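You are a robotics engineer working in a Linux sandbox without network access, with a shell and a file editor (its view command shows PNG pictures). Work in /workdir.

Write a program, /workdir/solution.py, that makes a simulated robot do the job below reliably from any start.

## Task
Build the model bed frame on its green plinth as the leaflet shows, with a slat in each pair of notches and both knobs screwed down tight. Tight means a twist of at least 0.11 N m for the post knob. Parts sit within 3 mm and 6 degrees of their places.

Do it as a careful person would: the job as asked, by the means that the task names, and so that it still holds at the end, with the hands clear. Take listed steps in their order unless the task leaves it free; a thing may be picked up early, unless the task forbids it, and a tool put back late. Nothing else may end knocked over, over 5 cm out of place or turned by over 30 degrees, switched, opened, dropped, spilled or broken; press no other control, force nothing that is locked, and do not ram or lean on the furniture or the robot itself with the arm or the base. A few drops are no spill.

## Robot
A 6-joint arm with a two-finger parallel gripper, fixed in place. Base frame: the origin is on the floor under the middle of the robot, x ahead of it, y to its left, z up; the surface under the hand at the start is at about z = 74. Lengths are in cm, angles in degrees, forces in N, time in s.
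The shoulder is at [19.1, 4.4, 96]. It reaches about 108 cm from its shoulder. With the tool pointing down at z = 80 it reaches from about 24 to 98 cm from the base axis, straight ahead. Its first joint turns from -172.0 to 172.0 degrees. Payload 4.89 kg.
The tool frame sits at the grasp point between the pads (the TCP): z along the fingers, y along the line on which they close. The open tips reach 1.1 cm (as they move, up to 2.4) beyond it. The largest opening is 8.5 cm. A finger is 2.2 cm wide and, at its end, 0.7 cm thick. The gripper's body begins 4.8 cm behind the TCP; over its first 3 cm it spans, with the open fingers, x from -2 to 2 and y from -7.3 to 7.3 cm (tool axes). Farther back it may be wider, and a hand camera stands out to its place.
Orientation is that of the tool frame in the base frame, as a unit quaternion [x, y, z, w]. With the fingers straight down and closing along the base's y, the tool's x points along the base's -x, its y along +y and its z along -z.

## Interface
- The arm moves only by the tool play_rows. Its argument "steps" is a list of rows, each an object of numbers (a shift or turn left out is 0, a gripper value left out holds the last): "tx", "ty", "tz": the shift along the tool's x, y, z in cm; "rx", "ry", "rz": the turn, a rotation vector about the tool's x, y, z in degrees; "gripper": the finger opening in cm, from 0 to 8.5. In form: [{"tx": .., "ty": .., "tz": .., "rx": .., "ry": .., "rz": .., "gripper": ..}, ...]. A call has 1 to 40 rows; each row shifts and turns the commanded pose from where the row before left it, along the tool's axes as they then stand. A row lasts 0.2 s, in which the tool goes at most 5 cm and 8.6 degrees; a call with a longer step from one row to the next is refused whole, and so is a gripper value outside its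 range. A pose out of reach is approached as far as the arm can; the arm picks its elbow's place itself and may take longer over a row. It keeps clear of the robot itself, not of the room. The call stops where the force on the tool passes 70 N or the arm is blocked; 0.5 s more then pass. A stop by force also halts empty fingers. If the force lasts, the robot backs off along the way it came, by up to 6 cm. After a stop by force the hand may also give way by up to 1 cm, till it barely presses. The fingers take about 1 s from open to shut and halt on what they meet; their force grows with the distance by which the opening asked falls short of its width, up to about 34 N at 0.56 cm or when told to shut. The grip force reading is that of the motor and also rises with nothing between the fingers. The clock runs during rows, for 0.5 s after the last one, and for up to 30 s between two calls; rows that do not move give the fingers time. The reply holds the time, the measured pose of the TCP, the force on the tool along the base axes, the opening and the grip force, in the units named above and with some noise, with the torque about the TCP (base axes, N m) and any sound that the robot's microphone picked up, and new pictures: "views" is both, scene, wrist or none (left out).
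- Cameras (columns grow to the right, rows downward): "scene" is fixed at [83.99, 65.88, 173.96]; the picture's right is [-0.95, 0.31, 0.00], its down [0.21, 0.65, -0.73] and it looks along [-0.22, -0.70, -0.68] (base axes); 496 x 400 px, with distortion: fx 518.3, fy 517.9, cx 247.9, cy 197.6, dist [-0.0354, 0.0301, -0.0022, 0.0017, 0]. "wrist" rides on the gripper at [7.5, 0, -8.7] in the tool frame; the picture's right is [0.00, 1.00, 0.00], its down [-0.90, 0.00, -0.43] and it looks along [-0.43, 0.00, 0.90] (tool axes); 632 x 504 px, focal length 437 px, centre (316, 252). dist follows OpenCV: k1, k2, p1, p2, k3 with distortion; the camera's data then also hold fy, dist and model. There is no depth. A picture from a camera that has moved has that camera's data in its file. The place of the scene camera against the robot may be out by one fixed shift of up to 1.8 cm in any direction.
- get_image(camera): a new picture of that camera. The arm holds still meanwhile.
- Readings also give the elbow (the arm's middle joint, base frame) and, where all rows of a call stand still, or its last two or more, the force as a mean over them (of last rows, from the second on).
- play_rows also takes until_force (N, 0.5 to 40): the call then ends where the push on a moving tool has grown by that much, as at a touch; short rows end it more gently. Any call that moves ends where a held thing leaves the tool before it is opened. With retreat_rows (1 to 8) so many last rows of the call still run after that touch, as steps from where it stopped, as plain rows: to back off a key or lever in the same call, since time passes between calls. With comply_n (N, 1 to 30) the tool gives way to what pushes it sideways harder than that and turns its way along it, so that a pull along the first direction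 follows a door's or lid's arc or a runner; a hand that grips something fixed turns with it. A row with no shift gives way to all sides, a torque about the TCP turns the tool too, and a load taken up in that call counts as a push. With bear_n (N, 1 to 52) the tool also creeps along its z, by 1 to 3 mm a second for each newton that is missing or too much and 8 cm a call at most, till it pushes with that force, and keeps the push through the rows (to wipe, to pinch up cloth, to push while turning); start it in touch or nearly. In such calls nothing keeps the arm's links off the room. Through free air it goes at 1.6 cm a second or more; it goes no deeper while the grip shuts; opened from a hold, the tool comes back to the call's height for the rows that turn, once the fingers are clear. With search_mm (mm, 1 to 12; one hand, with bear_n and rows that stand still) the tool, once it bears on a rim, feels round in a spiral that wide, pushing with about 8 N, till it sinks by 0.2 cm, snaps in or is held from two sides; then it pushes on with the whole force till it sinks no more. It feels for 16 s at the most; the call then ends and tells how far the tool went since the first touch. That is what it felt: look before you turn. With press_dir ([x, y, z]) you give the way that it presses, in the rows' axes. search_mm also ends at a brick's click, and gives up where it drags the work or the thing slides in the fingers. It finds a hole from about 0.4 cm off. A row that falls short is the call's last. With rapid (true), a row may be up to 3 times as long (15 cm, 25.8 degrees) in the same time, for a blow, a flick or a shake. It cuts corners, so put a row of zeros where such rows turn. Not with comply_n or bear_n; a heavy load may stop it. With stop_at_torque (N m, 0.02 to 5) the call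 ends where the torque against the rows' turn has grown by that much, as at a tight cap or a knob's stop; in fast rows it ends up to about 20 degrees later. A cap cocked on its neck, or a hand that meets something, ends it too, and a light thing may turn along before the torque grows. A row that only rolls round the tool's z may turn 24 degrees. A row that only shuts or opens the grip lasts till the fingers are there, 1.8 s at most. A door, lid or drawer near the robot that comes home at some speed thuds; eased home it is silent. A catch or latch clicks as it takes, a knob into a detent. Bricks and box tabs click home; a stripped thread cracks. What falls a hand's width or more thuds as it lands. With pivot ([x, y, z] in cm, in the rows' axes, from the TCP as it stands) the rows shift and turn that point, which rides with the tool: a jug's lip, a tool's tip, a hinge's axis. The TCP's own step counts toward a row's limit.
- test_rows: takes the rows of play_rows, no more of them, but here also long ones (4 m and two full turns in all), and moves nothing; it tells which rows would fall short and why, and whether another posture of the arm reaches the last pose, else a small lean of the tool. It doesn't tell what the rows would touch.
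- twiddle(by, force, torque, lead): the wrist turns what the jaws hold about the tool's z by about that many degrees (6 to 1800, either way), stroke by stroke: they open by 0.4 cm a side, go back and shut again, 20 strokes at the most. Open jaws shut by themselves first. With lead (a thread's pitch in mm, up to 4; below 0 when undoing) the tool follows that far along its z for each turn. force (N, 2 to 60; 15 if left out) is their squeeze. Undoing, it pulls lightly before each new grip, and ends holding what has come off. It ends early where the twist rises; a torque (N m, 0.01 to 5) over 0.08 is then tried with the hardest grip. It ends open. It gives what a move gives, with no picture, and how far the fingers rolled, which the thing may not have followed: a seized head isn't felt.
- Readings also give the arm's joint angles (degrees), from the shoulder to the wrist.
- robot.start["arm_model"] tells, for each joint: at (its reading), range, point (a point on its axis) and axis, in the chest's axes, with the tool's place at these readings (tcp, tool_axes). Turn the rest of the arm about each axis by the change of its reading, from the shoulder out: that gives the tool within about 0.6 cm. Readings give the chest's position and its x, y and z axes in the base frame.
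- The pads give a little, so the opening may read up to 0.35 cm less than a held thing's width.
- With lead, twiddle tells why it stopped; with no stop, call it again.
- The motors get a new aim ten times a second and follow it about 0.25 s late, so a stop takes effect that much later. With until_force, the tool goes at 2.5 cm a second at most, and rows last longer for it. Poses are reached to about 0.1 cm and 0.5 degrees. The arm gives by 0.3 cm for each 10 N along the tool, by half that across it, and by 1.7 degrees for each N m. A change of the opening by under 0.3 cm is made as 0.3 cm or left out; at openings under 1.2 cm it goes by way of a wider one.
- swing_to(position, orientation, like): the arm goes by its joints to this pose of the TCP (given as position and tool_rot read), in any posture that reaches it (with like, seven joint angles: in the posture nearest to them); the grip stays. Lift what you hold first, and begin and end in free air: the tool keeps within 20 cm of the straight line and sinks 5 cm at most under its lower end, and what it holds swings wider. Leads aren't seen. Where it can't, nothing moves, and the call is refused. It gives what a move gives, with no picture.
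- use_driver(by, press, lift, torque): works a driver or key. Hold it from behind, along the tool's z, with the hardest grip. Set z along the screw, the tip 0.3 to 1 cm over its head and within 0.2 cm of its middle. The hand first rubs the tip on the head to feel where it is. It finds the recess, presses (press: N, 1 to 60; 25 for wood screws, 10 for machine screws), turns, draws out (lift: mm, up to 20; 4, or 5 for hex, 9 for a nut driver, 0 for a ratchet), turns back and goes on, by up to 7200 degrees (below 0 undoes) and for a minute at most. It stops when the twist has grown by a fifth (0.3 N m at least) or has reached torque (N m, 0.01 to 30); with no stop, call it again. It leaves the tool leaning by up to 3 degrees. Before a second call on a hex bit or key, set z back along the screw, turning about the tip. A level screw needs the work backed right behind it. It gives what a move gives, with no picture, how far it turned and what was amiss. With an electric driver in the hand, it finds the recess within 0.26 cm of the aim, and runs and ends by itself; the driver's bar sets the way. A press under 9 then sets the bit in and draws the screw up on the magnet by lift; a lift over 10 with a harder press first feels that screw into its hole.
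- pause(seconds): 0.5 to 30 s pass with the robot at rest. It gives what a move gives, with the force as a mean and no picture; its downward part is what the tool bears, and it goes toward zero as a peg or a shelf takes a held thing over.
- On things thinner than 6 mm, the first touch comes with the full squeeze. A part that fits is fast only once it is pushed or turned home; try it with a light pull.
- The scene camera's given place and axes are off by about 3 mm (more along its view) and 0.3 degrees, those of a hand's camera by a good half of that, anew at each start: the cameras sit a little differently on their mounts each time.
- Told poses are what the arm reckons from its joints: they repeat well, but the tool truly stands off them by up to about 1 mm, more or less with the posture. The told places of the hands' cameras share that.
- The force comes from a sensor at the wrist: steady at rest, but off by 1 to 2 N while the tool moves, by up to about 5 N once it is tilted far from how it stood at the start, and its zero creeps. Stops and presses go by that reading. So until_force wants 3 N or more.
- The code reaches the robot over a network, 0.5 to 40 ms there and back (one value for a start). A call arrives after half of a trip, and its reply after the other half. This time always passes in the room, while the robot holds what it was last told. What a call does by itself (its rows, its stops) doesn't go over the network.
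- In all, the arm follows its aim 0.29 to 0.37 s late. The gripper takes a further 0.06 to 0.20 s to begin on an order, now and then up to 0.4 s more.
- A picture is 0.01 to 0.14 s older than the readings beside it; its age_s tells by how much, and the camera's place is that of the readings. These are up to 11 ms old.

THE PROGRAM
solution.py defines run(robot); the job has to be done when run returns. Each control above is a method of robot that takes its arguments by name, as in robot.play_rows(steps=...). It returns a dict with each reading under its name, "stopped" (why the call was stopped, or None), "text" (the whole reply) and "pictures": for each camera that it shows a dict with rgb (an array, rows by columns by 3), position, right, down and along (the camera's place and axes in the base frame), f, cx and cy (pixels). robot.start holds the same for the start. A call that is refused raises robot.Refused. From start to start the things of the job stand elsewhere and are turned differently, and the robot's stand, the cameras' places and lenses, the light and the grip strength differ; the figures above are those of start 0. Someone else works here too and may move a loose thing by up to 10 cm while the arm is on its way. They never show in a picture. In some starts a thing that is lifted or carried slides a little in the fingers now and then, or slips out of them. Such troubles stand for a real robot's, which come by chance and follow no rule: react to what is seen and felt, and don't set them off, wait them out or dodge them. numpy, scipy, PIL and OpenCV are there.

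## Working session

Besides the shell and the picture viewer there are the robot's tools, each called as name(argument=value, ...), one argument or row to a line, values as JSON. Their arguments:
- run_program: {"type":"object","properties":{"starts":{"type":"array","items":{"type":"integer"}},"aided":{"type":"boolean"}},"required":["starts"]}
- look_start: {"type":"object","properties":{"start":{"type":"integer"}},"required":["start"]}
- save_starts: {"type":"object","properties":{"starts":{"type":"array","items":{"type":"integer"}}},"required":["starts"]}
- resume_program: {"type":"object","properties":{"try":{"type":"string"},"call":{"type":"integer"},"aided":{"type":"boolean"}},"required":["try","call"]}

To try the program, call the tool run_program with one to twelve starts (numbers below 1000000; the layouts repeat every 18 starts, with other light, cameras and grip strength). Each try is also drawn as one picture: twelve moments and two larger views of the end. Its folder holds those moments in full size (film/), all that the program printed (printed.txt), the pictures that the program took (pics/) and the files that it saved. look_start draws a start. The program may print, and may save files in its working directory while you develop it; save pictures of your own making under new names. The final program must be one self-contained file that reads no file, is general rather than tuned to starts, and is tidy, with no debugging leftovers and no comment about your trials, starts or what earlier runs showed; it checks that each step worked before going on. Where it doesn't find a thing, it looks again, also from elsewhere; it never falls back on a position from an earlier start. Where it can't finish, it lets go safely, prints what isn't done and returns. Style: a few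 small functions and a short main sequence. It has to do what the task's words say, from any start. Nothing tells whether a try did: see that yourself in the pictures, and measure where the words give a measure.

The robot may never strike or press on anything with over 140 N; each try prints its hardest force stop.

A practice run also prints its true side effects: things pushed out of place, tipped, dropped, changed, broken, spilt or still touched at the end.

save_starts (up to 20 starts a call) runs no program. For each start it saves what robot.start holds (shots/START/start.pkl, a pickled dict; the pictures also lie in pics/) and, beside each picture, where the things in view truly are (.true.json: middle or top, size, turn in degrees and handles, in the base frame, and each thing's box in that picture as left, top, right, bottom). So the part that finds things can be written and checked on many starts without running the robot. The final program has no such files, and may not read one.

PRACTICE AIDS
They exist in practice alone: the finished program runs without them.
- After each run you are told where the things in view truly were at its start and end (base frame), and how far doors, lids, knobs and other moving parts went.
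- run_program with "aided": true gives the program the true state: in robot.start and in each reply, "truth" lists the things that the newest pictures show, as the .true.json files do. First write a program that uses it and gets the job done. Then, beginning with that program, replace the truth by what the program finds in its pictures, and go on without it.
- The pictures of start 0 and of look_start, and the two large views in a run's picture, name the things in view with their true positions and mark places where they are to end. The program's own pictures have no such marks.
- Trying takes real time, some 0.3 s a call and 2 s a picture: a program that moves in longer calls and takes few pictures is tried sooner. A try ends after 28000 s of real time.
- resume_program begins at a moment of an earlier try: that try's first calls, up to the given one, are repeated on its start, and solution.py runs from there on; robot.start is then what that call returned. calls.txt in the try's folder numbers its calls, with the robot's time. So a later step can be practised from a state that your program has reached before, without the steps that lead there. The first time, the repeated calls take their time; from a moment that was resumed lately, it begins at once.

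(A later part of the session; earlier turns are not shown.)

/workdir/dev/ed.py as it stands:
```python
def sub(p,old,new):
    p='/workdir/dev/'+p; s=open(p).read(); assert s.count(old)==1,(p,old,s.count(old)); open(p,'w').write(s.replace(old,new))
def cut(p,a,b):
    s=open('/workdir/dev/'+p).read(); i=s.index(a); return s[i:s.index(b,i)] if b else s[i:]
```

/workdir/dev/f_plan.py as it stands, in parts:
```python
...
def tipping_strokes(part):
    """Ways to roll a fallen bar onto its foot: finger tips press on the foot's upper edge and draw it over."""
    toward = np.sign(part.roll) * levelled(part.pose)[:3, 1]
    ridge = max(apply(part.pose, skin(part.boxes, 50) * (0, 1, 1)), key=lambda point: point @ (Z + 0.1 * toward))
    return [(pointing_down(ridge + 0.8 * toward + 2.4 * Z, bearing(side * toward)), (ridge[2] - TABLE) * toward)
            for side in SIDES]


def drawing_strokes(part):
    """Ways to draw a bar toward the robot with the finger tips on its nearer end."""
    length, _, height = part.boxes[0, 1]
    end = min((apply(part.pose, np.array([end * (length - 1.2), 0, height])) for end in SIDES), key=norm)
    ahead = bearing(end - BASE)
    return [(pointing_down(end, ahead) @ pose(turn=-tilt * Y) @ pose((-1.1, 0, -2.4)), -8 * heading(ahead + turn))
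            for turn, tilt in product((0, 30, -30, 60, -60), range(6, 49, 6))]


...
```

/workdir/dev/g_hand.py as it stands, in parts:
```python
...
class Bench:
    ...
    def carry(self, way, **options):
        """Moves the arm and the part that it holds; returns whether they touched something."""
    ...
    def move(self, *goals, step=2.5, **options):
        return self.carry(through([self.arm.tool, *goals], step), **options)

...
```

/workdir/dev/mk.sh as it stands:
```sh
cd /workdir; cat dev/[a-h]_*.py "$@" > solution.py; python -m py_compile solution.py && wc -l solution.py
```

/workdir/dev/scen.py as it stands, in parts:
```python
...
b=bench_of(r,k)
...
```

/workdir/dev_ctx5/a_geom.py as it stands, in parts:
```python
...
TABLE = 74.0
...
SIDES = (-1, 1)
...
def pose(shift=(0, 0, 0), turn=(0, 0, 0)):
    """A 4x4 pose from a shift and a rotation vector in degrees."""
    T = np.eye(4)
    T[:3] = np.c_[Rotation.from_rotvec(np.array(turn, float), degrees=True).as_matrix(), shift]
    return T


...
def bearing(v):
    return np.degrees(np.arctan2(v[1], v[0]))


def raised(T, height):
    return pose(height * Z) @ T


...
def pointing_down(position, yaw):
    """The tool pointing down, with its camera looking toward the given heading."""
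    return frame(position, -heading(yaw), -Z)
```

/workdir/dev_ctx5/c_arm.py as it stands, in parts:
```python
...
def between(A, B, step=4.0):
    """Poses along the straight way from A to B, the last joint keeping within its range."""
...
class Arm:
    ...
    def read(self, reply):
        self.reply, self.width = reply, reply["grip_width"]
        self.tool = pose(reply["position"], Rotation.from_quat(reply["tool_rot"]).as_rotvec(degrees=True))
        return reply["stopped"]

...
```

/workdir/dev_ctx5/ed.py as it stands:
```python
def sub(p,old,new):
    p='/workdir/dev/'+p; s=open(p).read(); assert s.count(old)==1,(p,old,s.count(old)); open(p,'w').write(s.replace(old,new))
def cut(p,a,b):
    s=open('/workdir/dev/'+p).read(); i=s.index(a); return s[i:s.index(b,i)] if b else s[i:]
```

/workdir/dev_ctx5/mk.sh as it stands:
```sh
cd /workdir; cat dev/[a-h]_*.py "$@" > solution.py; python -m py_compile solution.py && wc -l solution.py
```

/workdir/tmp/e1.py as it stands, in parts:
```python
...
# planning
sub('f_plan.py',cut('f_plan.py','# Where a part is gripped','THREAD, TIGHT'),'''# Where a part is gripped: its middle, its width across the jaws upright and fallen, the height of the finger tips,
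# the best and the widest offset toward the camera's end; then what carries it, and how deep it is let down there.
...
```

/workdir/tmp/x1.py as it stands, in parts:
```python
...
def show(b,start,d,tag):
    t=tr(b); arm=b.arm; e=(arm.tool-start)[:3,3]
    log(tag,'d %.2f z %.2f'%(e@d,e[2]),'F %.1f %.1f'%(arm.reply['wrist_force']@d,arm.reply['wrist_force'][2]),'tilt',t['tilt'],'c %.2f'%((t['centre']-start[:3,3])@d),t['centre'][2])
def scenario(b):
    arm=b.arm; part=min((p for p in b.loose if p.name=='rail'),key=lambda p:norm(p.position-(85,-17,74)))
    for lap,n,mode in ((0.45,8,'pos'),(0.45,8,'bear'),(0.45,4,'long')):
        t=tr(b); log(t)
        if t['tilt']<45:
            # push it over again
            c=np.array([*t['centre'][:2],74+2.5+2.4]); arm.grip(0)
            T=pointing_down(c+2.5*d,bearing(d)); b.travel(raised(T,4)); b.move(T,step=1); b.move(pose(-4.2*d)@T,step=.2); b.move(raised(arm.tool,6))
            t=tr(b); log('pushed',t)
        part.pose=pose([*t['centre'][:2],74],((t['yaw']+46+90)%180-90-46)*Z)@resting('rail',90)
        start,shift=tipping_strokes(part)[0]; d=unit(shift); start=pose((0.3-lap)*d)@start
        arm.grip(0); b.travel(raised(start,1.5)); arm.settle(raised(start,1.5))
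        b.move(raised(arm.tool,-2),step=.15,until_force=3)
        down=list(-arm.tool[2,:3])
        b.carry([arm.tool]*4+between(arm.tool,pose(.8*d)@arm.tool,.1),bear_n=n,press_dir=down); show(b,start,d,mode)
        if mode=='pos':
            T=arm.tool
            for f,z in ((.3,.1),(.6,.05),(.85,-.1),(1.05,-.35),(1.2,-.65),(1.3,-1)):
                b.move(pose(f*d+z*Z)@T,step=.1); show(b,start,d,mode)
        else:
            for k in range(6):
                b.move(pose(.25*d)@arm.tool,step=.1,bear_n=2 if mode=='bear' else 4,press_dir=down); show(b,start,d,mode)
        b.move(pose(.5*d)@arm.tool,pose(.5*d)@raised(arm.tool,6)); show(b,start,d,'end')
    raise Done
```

```bash
cd /workdir && cat runs/026_start81/log.txt | cut -c1-200
```

```text
   366.2 {'name': 'side rail', 'centre': [84.8, -17.4, 74.8], 'size': [22.8, 1.7, 3.0], 'yaw': -46.0, 'tilt': 90, 'foot_top_z': [74.0, 75.7]}
   384.0 pos d 0.79 z -0.62 F -0.4 -0.3 tilt 52 c -2.29 75.5
   385.5 pos d 1.15 z -0.41 F -0.2 -0.6 tilt 90 c -2.57 74.8
   386.8 pos d 1.31 z -0.51 F 0.2 -0.3 tilt 90 c -2.57 74.8
   388.4 pos d 1.60 z -0.68 F -0.3 -0.4 tilt 90 c -2.57 74.8
   389.9 pos d 1.91 z -1.01 F -0.5 -0.3 tilt 90 c -2.57 74.8
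   391.2 pos d 1.95 z -1.22 F -0.6 -0.4 tilt 90 c -2.57 74.8
   393.0 pos d 2.06 z -1.67 F 0.1 -0.5 tilt 90 c -2.57 74.8
   394.5 end d 2.64 z 4.34 F -0.1 -0.3 tilt 90 c -2.57 74.8
   394.5 {'name': 'side rail', 'centre': [84.5, -17.7, 74.8], 'size': [22.8, 1.7, 3.0], 'yaw': -46.0, 'tilt': 90, 'foot_top_z': [74.0, 75.7]}
   404.9 bear d 0.81 z -0.57 F -0.1 -0.6 tilt 43 c -1.94 75.6
   406.2 bear d 1.08 z -0.75 F -0.2 -0.5 tilt 90 c -2.57 74.8
   407.5 bear d 1.35 z -1.07 F -0.1 -0.8 tilt 90 c -2.57 74.8
   408.9 bear d 1.53 z -1.35 F -0.1 -0.3 tilt 90 c -2.57 74.8
   410.2 bear d 1.76 z -1.67 F -0.3 -0.8 tilt 90 c -2.57 74.8
   411.5 bear d 1.97 z -1.73 F -2.8 3.9 tilt 90 c -2.57 74.8
   412.9 bear d 2.21 z -1.71 F -2.0 2.4 tilt 90 c -2.57 74.8
   414.4 end d 2.75 z 4.14 F 0.1 -0.4 tilt 90 c -2.57 74.8
   414.4 {'name': 'side rail', 'centre': [84.2, -18.0, 74.8], 'size': [22.8, 1.7, 3.0], 'yaw': -44.0, 'tilt': 90, 'foot_top_z': [74.0, 75.7]}
   423.9 long d 0.83 z -0.07 F 0.5 3.7 tilt 66 c -1.66 75.3
   425.2 long d 1.04 z -0.40 F -0.2 -0.5 tilt 84 c -2.58 75.0
   426.6 long d 1.31 z -0.94 F -0.3 -0.1 tilt 90 c -2.22 74.8
   427.9 long d 1.55 z -1.45 F -0.4 -0.4 tilt 90 c -2.22 74.8
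   429.2 long d 1.68 z -1.71 F -3.5 5.0 tilt 90 c -2.22 74.8
   430.6 long d 1.96 z -1.73 F -3.1 3.7 tilt 90 c -2.22 74.8
   431.9 long d 2.22 z -1.73 F -3.3 4.3 tilt 90 c -2.22 74.8
   433.4 end d 2.77 z 4.07 F -0.6 -0.4 tilt 90 c -2.22 74.8
   433.4 real 91 s cpu 1
```

```bash
cd /workdir && python - <<'E'
s=open('tmp/x1.py').read()
i=s.index("        b.carry([arm.tool]*4"); j=s.index("        b.move(pose(.5*d)@arm.tool,pose")
s=s[:i]+'''        b.carry([arm.tool]*3+between(arm.tool,pose(.4*d)@arm.tool,.1),bear_n=n,press_dir=down); show(b,start,d,(lap,n,mode))
        for k in range(7):
            b.move(pose(.2*d)@arm.tool,step=.06,bear_n=mode,press_dir=down); show(b,start,d,mode)
'''+s[j:]
s=s.replace("((0.45,8,'pos'),(0.45,8,'bear'),(0.45,4,'long'))","((0.4,2,2),(0.5,5,1),(0.5,5,1.5))")
open('tmp/x1.py','w').write(s)
E
./py dev/scen.py 024_start81 359 1 tmp/x1.py 2>&1 | tail -3
```

```text
3 11 CompletedProcess(args=['sh', 'dev/mk.sh', 'dev/z_dev.py', 'tmp/y_state.py', 'tmp/x1.py'], returncode=0, stdout='1258 solution.py\n', stderr='')
```

resume_program(
  try="024_start81",
  call=122,
  aided=true,
)

```text
start 81: the program ran to its end; ended at 439 s after 71 calls; force stops 0; side effects: none; picture: runs/027_start81/film.png
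truly, at the start (base frame, cm): model plinth middle [66.7, -30.6, 74.9], turned 42.0 degrees; model headboard middle [92.6, -7.5, 80.8], turned -132.0 degrees; model footboard middle [54.0, -49.5, 77.6], turned 48.0 degrees; side rail middle [101.5, 2.6, 75.5], turned 94.0 degrees; side rail middle [85.8, -16.5, 75.5], turned -47.0 degrees; center beam middle [61.4, -11.4, 74.8], turned -142.0 degrees; bed slat middle [39.3, -39.3, 74.4], turned -167.0 degrees; bed slat middle [34.0, -59.8, 74.4], turned 49.0 degrees; bed slat middle [36.1, -52.9, 74.4], turned -120.0 degrees; bed slat middle [72.8, -46.4, 74.4], turned -56.0 degrees; bed slat middle [46.5, -76.3, 74.4], turned -140.0 degrees; bed slat middle [56.6, -61.1, 74.4], turned -137.0 degrees; post knob middle [73.8, -2.5, 75.4], turned -114.0 degrees; post knob middle [79.1, -0.4, 75.4], turned 52.0 degrees
truly, at the end (base frame, cm): model plinth middle [66.7, -30.6, 74.9], turned 42.0 degrees; model headboard middle [58.0, -38.5, 81.8], turned 42.0 degrees; model footboard middle [75.5, -22.6, 78.6], turned -138.0 degrees; side rail middle [101.5, 2.6, 75.5], turned 94.0 degrees; side rail middle [86.9, -15.3, 74.8], turned -46.0 degrees; center beam middle [61.4, -11.4, 74.8], turned -142.0 degrees; bed slat middle [39.3, -39.3, 74.4], turned -167.0 degrees; bed slat middle [34.0, -59.8, 74.4], turned 49.0 degrees; bed slat middle [36.1, -52.9, 74.4], turned -120.0 degrees; bed slat middle [72.8, -46.4, 74.4], turned -56.0 degrees; bed slat middle [56.6, -61.1, 74.4], turned -137.0 degrees; post knob middle [73.8, -2.5, 75.4], turned -114.0 degrees; post knob middle [79.1, -0.4, 75.4], turned 52.0 degrees; bed frame leaflet middle [94.1, -56.1, 87.3], turned -134.0 degrees
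```

```bash
cd /workdir && cat runs/027_start81/log.txt | cut -c1-200
```

```text
   366.2 {'name': 'side rail', 'centre': [84.8, -17.4, 74.8], 'size': [22.8, 1.7, 3.0], 'yaw': -46.0, 'tilt': 90, 'foot_top_z': [74.0, 75.7]}
   383.1 (0.4, 2, 2) d 0.36 z -0.00 F -1.4 2.3 tilt 80 c -2.06 75.1
   384.6 2 d 0.58 z -0.01 F -0.8 1.8 tilt 73 c -1.85 75.2
   386.2 2 d 0.83 z -0.10 F -0.1 1.7 tilt 63 c -1.63 75.4
   387.7 2 d 1.00 z -0.17 F -0.1 0.5 tilt 56 c -1.49 75.5
   389.2 2 d 1.22 z -0.34 F -0.9 -0.2 tilt 90 c -2.06 74.8
   390.8 2 d 1.36 z -0.70 F -0.4 -0.3 tilt 90 c -2.06 74.8
   392.3 2 d 1.56 z -1.01 F -0.5 -0.6 tilt 90 c -2.06 74.8
   393.8 2 d 1.80 z -1.51 F -0.2 -0.2 tilt 90 c -2.06 74.8
   395.4 end d 2.25 z 4.49 F -0.3 -0.8 tilt 90 c -2.06 74.8
   395.4 {'name': 'side rail', 'centre': [84.9, -17.3, 74.8], 'size': [22.8, 1.7, 3.0], 'yaw': -46.0, 'tilt': 90, 'foot_top_z': [74.0, 75.7]}
   404.6 (0.5, 5, 1) d 0.34 z -0.02 F -2.0 3.6 tilt 90 c -1.68 74.8
   406.1 1 d 0.54 z -0.03 F -1.1 2.2 tilt 90 c -1.46 74.8
   407.7 1 d 0.79 z -0.01 F -0.7 1.9 tilt 90 c -1.25 74.8
   409.2 1 d 0.92 z -0.04 F -1.7 2.2 tilt 90 c -1.11 74.8
   410.8 1 d 1.18 z -0.03 F -1.3 2.0 tilt 90 c -0.83 74.8
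   412.3 1 d 1.33 z -0.01 F -1.2 1.8 tilt 90 c -0.69 74.8
   413.8 1 d 1.58 z -0.03 F -0.2 -0.5 tilt 90 c -0.48 74.8
   415.4 1 d 1.73 z -0.02 F -1.3 2.2 tilt 90 c -0.33 74.8
   416.9 end d 2.32 z 5.85 F -0.5 -1.3 tilt 90 c -0.05 74.8
   416.9 {'name': 'side rail', 'centre': [86.3, -15.8, 74.8], 'size': [22.8, 1.7, 3.0], 'yaw': -46.0, 'tilt': 90, 'foot_top_z': [74.0, 75.7]}
   426.4 (0.5, 5, 1.5) d 0.44 z 0.02 F -1.6 5.9 tilt 80 c -1.89 75.1
   427.9 1.5 d 0.62 z 0.01 F -1.0 2.5 tilt 74 c -1.75 75.2
   429.5 1.5 d 0.77 z -0.04 F -1.0 2.0 tilt 89 c -1.75 74.9
   431.0 1.5 d 1.03 z -0.02 F -0.6 0.0 tilt 88 c -1.60 74.9
   432.5 1.5 d 1.18 z -0.04 F -0.8 2.1 tilt 85 c -1.46 75.0
   434.1 1.5 d 1.46 z -0.17 F -0.6 -0.4 tilt 90 c -1.32 74.8
   435.6 1.5 d 1.62 z -0.48 F -0.1 -0.5 tilt 90 c -1.32 74.8
   437.1 1.5 d 1.80 z -0.84 F -0.2 -0.1 tilt 90 c -1.32 74.8
   438.7 end d 2.33 z 5.12 F -0.3 -0.6 tilt 90 c -1.32 74.8
   438.7 real 104 s cpu 3
```

```bash
cd /workdir && python - <<'E'
import sys; sys.path.insert(0,'/workdir/dev')
from ed import *
sub('f_plan.py',cut('f_plan.py','    return [(pointing_down(ridge + 0.8','def drawing'),'''    height = ridge[2] - TABLE
    return [(pointing_down(ridge, bearing(-side * toward)) @ pose(turn=-18 * side * Y)
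             @ pose((side * (1.1 - 0.53 * height), 0, -2.4)), 1.15 * height * toward) for side in SIDES]


''')
s=open('tmp/x1.py').read()
i=s.index("        b.carry([arm.tool]*3"); j=s.index("        b.move(pose(.5*d)@arm.tool,pose")
s=s[:i]+'''        if mode:
            for k in range(7):
                b.move(pose(.3*d)@arm.tool,step=.06,bear_n=n,press_dir=down); show(b,start,d,mode)
        else:
            b.move(pose(shift)@arm.tool,step=.055,bear_n=n,press_dir=down); show(b,start,d,(n,mode))
'''+s[j:]
s=s.replace("((0.4,2,2),(0.5,5,1),(0.5,5,1.5))","((0.3,4,1),(0.3,4,0),(0.3,7,0))")
open('tmp/x1.py','w').write(s)
E
./py dev/scen.py 024_start81 359 1 tmp/x1.py 2>&1 | tail -3
```

```text
3 11 CompletedProcess(args=['sh', 'dev/mk.sh', 'dev/z_dev.py', 'tmp/y_state.py', 'tmp/x1.py'], returncode=0, stdout='1261 solution.py\n', stderr='')
```

resume_program(
  try="024_start81",
  call=122,
  aided=true,
)

```text
start 81: the program ran to its end; ended at 422 s after 40 calls; force stops 0; side effects: none; picture: runs/028_start81/film.png
truly, at the start (base frame, cm): model plinth middle [66.7, -30.6, 74.9], turned 42.0 degrees; model headboard middle [92.6, -7.5, 80.8], turned -132.0 degrees; model footboard middle [54.0, -49.5, 77.6], turned 48.0 degrees; side rail middle [101.5, 2.6, 75.5], turned 94.0 degrees; side rail middle [85.8, -16.5, 75.5], turned -47.0 degrees; center beam middle [61.4, -11.4, 74.8], turned -142.0 degrees; bed slat middle [39.3, -39.3, 74.4], turned -167.0 degrees; bed slat middle [34.0, -59.8, 74.4], turned 49.0 degrees; bed slat middle [36.1, -52.9, 74.4], turned -120.0 degrees; bed slat middle [72.8, -46.4, 74.4], turned -56.0 degrees; bed slat middle [46.5, -76.3, 74.4], turned -140.0 degrees; bed slat middle [56.6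, -61.1, 74.4], turned -137.0 degrees; post knob middle [73.8, -2.5, 75.4], turned -114.0 degrees; post knob middle [79.1, -0.4, 75.4], turned 52.0 degrees
truly, at the end (base frame, cm): model plinth middle [66.7, -30.6, 74.9], turned 42.0 degrees; model headboard middle [58.0, -38.5, 81.8], turned 42.0 degrees; model footboard middle [75.5, -22.6, 78.6], turned -138.0 degrees; side rail middle [101.5, 2.6, 75.5], turned 94.0 degrees; side rail middle [84.7, -17.5, 74.8], turned -48.0 degrees; center beam middle [61.4, -11.4, 74.8], turned -142.0 degrees; bed slat middle [39.3, -39.3, 74.4], turned -167.0 degrees; bed slat middle [36.1, -52.9, 74.4], turned -120.0 degrees; bed slat middle [72.8, -46.4, 74.4], turned -56.0 degrees; bed slat middle [46.5, -76.3, 74.4], turned -140.0 degrees; post knob middle [73.8, -2.5, 75.4], turned -114.0 degrees; post knob middle [79.1, -0.4, 75.4], turned 52.0 degrees; bed frame leaflet middle [94.1, -56.1, 87.3], turned -134.0 degrees
```

```bash
cd /workdir && cat runs/028_start81/log.txt | cut -c1-200
```

```text
   366.2 {'name': 'side rail', 'centre': [84.8, -17.4, 74.8], 'size': [22.8, 1.7, 3.0], 'yaw': -46.0, 'tilt': 90, 'foot_top_z': [74.0, 75.7]}
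   378.4 1 d 0.31 z -0.07 F 0.4 4.2 tilt 78 c -2.29 75.1
   380.3 1 d 0.55 z -0.15 F -1.8 3.6 tilt 71 c -2.15 75.2
   382.2 1 d 0.86 z -0.22 F 0.3 3.2 tilt 75 c -2.08 75.2
   384.2 1 d 1.23 z -0.27 F -0.1 3.8 tilt 62 c -1.79 75.4
   386.1 1 d 1.52 z -0.56 F -1.1 -1.3 tilt 90 c -2.36 74.8
   388.0 1 d 1.76 z -1.32 F -5.4 8.2 tilt 90 c -2.36 74.8
   390.0 1 d 2.10 z -1.32 F -3.2 2.9 tilt 90 c -2.36 74.8
   391.5 end d 2.64 z 4.46 F -0.9 -1.8 tilt 90 c -2.36 74.8
   391.5 {'name': 'side rail', 'centre': [84.8, -17.3, 74.8], 'size': [22.8, 1.7, 3.0], 'yaw': -48.0, 'tilt': 90, 'foot_top_z': [74.0, 75.7]}
   405.4 (4, 0) d 1.76 z -1.32 F -4.3 3.5 tilt 90 c -2.00 74.8
   407.0 end d 2.40 z 4.51 F -0.5 -2.3 tilt 90 c -2.00 74.8
   407.0 {'name': 'side rail', 'centre': [85.2, -17.1, 74.8], 'size': [22.8, 1.7, 3.0], 'yaw': -47.0, 'tilt': 90, 'foot_top_z': [74.0, 75.7]}
   420.9 (7, 0) d 1.68 z -1.32 F -5.3 7.0 tilt 90 c -3.07 74.8
   422.4 end d 2.30 z 4.32 F -0.7 -2.1 tilt 90 c -3.07 74.8
   422.4 real 77 s cpu 2
```

```bash
cd /workdir && python - <<'E'
import sys; sys.path.insert(0,'/workdir/dev')
from ed import *
sub('f_plan.py','-18 * side','-12 * side'); sub('f_plan.py','0.53 * height','0.38 * height')
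s=open('tmp/x1.py').read()
i=s.index("        if mode:"); j=s.index("        b.move(pose(.5*d)@arm.tool,pose")
s=s[:i]+'''        b.carry([arm.tool]*3+between(arm.tool,pose(.6*d)@arm.tool,.1),bear_n=n,press_dir=down); show(b,start,d,(n,mode))
        top=arm.tool[2,3]
        for k in range(16):
            drop=top-arm.tool[2,3]
            if drop>.9: break
            if drop<.13: b.carry([pose(.1*d)@arm.tool],bear_n=n,press_dir=down)
            elif mode: b.carry([raised(arm.tool,-.1)])
            else: b.carry([arm.tool],bear_n=n,press_dir=down)
            show(b,start,d,drop<.13)
'''+s[j:]
s=s.replace("((0.3,4,1),(0.3,4,0),(0.3,7,0))","((0.3,3,0),(0.3,2,1))")
open('tmp/x1.py','w').write(s)
E
./py dev/scen.py 024_start81 359 1 tmp/x1.py 2>&1 | tail -3
```

```text
3 11 CompletedProcess(args=['sh', 'dev/mk.sh', 'dev/z_dev.py', 'tmp/y_state.py', 'tmp/x1.py'], returncode=0, stdout='1265 solution.py\n', stderr='')
```

resume_program(
  try="024_start81",
  call=122,
  aided=true,
)

```text
start 81: the program ran to its end; ended at 412 s after 66 calls; force stops 0; side effects: none; picture: runs/029_start81/film.png
truly, at the start (base frame, cm): model plinth middle [66.7, -30.6, 74.9], turned 42.0 degrees; model headboard middle [92.6, -7.5, 80.8], turned -132.0 degrees; model footboard middle [54.0, -49.5, 77.6], turned 48.0 degrees; side rail middle [101.5, 2.6, 75.5], turned 94.0 degrees; side rail middle [85.8, -16.5, 75.5], turned -47.0 degrees; center beam middle [61.4, -11.4, 74.8], turned -142.0 degrees; bed slat middle [39.3, -39.3, 74.4], turned -167.0 degrees; bed slat middle [34.0, -59.8, 74.4], turned 49.0 degrees; bed slat middle [36.1, -52.9, 74.4], turned -120.0 degrees; bed slat middle [72.8, -46.4, 74.4], turned -56.0 degrees; bed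 slat middle [46.5, -76.3, 74.4], turned -140.0 degrees; bed slat middle [56.6, -61.1, 74.4], turned -137.0 degrees; post knob middle [73.8, -2.5, 75.4], turned -114.0 degrees; post knob middle [79.1, -0.4, 75.4], turned 52.0 degrees
truly, at the end (base frame, cm): model plinth middle [66.7, -30.6, 74.9], turned 42.0 degrees; model headboard middle [58.0, -38.5, 81.8], turned 42.0 degrees; model footboard middle [75.5, -22.6, 78.6], turned -138.0 degrees; side rail middle [101.5, 2.6, 75.5], turned 94.0 degrees; side rail middle [85.3, -17.0, 74.8], turned -46.0 degrees; center beam middle [61.4, -11.4, 74.8], turned -142.0 degrees; bed slat middle [39.3, -39.3, 74.4], turned -167.0 degrees; bed slat middle [34.0, -59.8, 74.4], turned 49.0 degrees; bed slat middle [36.1, -52.9, 74.4], turned -120.0 degrees; bed slat middle [72.8, -46.4, 74.4], turned -56.0 degrees; bed slat middle [56.6, -61.1, 74.4], turned -137.0 degrees; post knob middle [73.8, -2.5, 75.4], turned -114.0 degrees; post knob middle [79.1, -0.4, 75.4], turned 52.0 degrees; bed frame leaflet middle [94.1, -56.1, 87.3], turned -134.0 degrees
```

```bash
cd /workdir && cat runs/029_start81/log.txt | cut -c10-100
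```

```text
{'name': 'side rail', 'centre': [84.8, -17.4, 74.8], 'size': [22.8, 1.7, 3.0], 'yaw': -46.0
(3, 0) d 0.51 z -0.07 F -1.0 2.7 tilt 71 c -2.09 75.2
True d 0.69 z -0.08 F -0.9 2.4 tilt 66 c -1.95 75.3
True d 0.77 z -0.09 F -0.7 4.1 tilt 63 c -1.95 75.4
True d 0.88 z -0.11 F -0.4 2.3 tilt 60 c -1.81 75.4
True d 0.99 z -0.12 F -0.2 2.5 tilt 56 c -1.81 75.5
True d 1.12 z -0.17 F -0.3 2.1 tilt 52 c -1.66 75.5
True d 1.18 z -0.37 F -0.5 -0.9 tilt 90 c -2.16 74.8
False d 1.19 z -0.58 F -0.4 -0.8 tilt 90 c -2.16 74.8
False d 1.19 z -0.68 F -0.2 -1.2 tilt 90 c -2.16 74.8
False d 1.20 z -0.86 F 0.1 -1.0 tilt 90 c -2.16 74.8
False d 1.18 z -1.03 F -0.2 -0.9 tilt 90 c -2.16 74.8
end d 1.69 z 4.93 F -0.5 -1.1 tilt 90 c -2.16 74.8
{'name': 'side rail', 'centre': [85.0, -17.2, 74.8], 'size': [22.8, 1.7, 3.0], 'yaw': -46.0
(2, 1) d 0.63 z -0.08 F -1.2 2.7 tilt 69 c -2.02 75.3
True d 0.73 z -0.06 F -0.7 2.7 tilt 65 c -1.95 75.3
True d 0.85 z -0.08 F -0.6 1.4 tilt 62 c -1.87 75.4
True d 0.96 z -0.11 F -0.3 1.7 tilt 58 c -1.81 75.5
True d 1.04 z -0.14 F -0.1 1.8 tilt 55 c -1.66 75.5
True d 1.11 z -0.32 F -0.3 -0.8 tilt 90 c -2.09 74.8
False d 1.11 z -0.39 F -0.2 -1.1 tilt 90 c -2.09 74.8
False d 1.15 z -0.49 F -0.8 -1.1 tilt 90 c -2.09 74.8
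False d 1.14 z -0.58 F -0.6 -1.2 tilt 90 c -2.09 74.8
False d 1.12 z -0.68 F -0.3 -1.1 tilt 90 c -2.09 74.8
False d 1.12 z -0.69 F -0.4 -0.9 tilt 90 c -2.09 74.8
False d 1.11 z -0.85 F -0.6 -1.4 tilt 90 c -2.09 74.8
False d 1.14 z -0.97 F -0.8 -1.0 tilt 90 c -2.09 74.8
False d 1.13 z -1.06 F -0.9 -1.2 tilt 90 c -2.09 74.8
end d 1.63 z 4.91 F -0.2 -1.5 tilt 90 c -2.09 74.8
real 89 s cpu 2
```

```bash
cd /workdir && python - <<'E'
import sys; sys.path.insert(0,'/workdir/dev')
from ed import *
sub('f_plan.py','0.38 * height','0.26 * height')
s=open('tmp/x1.py').read()
i=s.index("        b.carry([arm.tool]*3"); j=s.index("        b.move(pose(.5*d)@arm.tool,pose")
s=s[:i]+'''        b.carry([arm.tool]*3+between(arm.tool,pose(.7*d)@arm.tool,.1),bear_n=n,press_dir=down); show(b,start,d,(n,mode))
        for k in range(9):
            b.carry([pose(mode[k%2]*d)@raised(arm.tool,-.1)])
            show(b,start,d,'')
'''+s[j:]
s=s.replace("((0.3,3,0),(0.3,2,1))","((0.3,3,(.1,.1)),(0.3,2,(.1,0)),(0.3,2,(.2,.1)))")
open('tmp/x1.py','w').write(s)
E
./py dev/scen.py 024_start81 359 1 tmp/x1.py 2>&1 | tail -3
```

```text
3 11 CompletedProcess(args=['sh', 'dev/mk.sh', 'dev/z_dev.py', 'tmp/y_state.py', 'tmp/x1.py'], returncode=0, stdout='1260 solution.py\n', stderr='')
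```

resume_program(
  try="024_start81",
  call=122,
  aided=true,
)

```text
start 81: the program ran to its end; ended at 427 s after 82 calls; force stops 0; side effects: none; picture: runs/030_start81/film.png
truly, at the start (base frame, cm): model plinth middle [66.7, -30.6, 74.9], turned 42.0 degrees; model headboard middle [92.6, -7.5, 80.8], turned -132.0 degrees; model footboard middle [54.0, -49.5, 77.6], turned 48.0 degrees; side rail middle [101.5, 2.6, 75.5], turned 94.0 degrees; side rail middle [85.8, -16.5, 75.5], turned -47.0 degrees; center beam middle [61.4, -11.4, 74.8], turned -142.0 degrees; bed slat middle [39.3, -39.3, 74.4], turned -167.0 degrees; bed slat middle [34.0, -59.8, 74.4], turned 49.0 degrees; bed slat middle [36.1, -52.9, 74.4], turned -120.0 degrees; bed slat middle [72.8, -46.4, 74.4], turned -56.0 degrees; bed slat middle [46.5, -76.3, 74.4], turned -140.0 degrees; bed slat middle [56.6, -61.1, 74.4], turned -137.0 degrees; post knob middle [73.8, -2.5, 75.4], turned -114.0 degrees; post knob middle [79.1, -0.4, 75.4], turned 52.0 degrees
truly, at the end (base frame, cm): model plinth middle [66.7, -30.6, 74.9], turned 42.0 degrees; model headboard middle [58.0, -38.5, 81.8], turned 42.0 degrees; model footboard middle [75.5, -22.6, 78.6], turned -138.0 degrees; side rail middle [101.5, 2.6, 75.5], turned 94.0 degrees; side rail middle [84.5, -17.6, 74.8], turned -45.0 degrees; center beam middle [61.4, -11.4, 74.8], turned -142.0 degrees; bed slat middle [39.3, -39.3, 74.4], turned -167.0 degrees; bed slat middle [34.0, -59.8, 74.4], turned 49.0 degrees; bed slat middle [36.1, -52.9, 74.4], turned -120.0 degrees; bed slat middle [72.8, -46.4, 74.4], turned -56.0 degrees; bed slat middle [56.6, -61.1, 74.4], turned -137.0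 degrees; post knob middle [73.8, -2.5, 75.4], turned -114.0 degrees; post knob middle [79.1, -0.4, 75.4], turned 52.0 degrees; bed frame leaflet middle [94.1, -56.1, 87.3], turned -134.0 degrees
```

```bash
cd /workdir && cat runs/030_start81/log.txt | cut -c10-100
```

```text
{'name': 'side rail', 'centre': [84.8, -17.4, 74.8], 'size': [22.8, 1.7, 3.0], 'yaw': -46.0
(3, (0.1, 0.1)) d 0.75 z -0.14 F -0.6 2.0 tilt 65 c -2.22 75.4
 d 0.89 z -0.18 F 0.3 3.4 tilt 59 c -2.08 75.4
 d 0.99 z -0.56 F -1.0 -0.7 tilt 90 c -2.71 74.8
 d 1.03 z -0.66 F -1.2 -1.1 tilt 90 c -2.71 74.8
 d 1.11 z -0.76 F -1.0 -0.8 tilt 90 c -2.71 74.8
 d 1.27 z -0.88 F -0.7 -0.9 tilt 90 c -2.71 74.8
 d 1.35 z -0.97 F -0.8 -1.0 tilt 90 c -2.71 74.8
 d 1.52 z -1.07 F -0.4 -1.1 tilt 90 c -2.71 74.8
 d 1.52 z -1.16 F -1.1 -1.1 tilt 90 c -2.71 74.8
 d 1.65 z -1.27 F -0.9 -1.0 tilt 90 c -2.71 74.8
end d 2.17 z 4.75 F -0.5 -1.3 tilt 90 c -2.71 74.8
{'name': 'side rail', 'centre': [84.7, -17.4, 74.8], 'size': [22.8, 1.7, 3.0], 'yaw': -47.0
(2, (0.1, 0)) d 0.80 z -0.14 F -0.5 2.9 tilt 64 c -2.15 75.4
 d 0.87 z -0.16 F 0.3 3.7 tilt 61 c -2.08 75.4
 d 0.88 z -0.52 F -0.7 -1.0 tilt 85 c -3.13 75.0
 d 0.86 z -0.60 F -0.6 -1.1 tilt 90 c -2.93 74.8
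 d 0.96 z -0.70 F -0.9 -0.7 tilt 90 c -2.93 74.8
 d 1.01 z -0.80 F -0.9 -1.2 tilt 90 c -2.93 74.8
 d 1.01 z -0.90 F -0.6 -1.1 tilt 90 c -2.93 74.8
 d 1.15 z -1.00 F -0.5 -1.1 tilt 90 c -2.93 74.8
 d 1.14 z -1.09 F -0.4 -1.2 tilt 90 c -2.93 74.8
 d 1.22 z -1.19 F -0.4 -1.2 tilt 90 c -2.93 74.8
end d 1.76 z 4.82 F -0.3 -1.4 tilt 90 c -2.93 74.8
{'name': 'side rail', 'centre': [84.5, -17.6, 74.8], 'size': [22.8, 1.7, 3.0], 'yaw': -46.0
(2, (0.2, 0.1)) d 0.71 z -0.10 F -0.7 0.6 tilt 66 c -2.15 75.3
 d 0.99 z -0.22 F -0.2 0.3 tilt 52 c -1.94 75.5
 d 1.01 z -0.47 F -0.5 -1.7 tilt 90 c -2.64 74.8
 d 1.22 z -0.58 F -1.1 -1.4 tilt 90 c -2.64 74.8
 d 1.33 z -0.65 F -1.0 -1.2 tilt 90 c -2.64 74.8
 d 1.54 z -0.75 F -0.9 -1.0 tilt 90 c -2.64 74.8
 d 1.60 z -0.81 F -0.7 -1.3 tilt 90 c -2.64 74.8
 d 1.83 z -0.94 F -0.6 -1.4 tilt 90 c -2.64 74.8
 d 1.98 z -1.06 F -0.7 -1.2 tilt 90 c -2.64 74.8
 d 2.12 z -1.16 F -0.9 -1.4 tilt 90 c -2.64 74.8
end d 2.65 z 4.81 F -0.6 -1.1 tilt 90 c -2.64 74.8
real 88 s cpu 2
```

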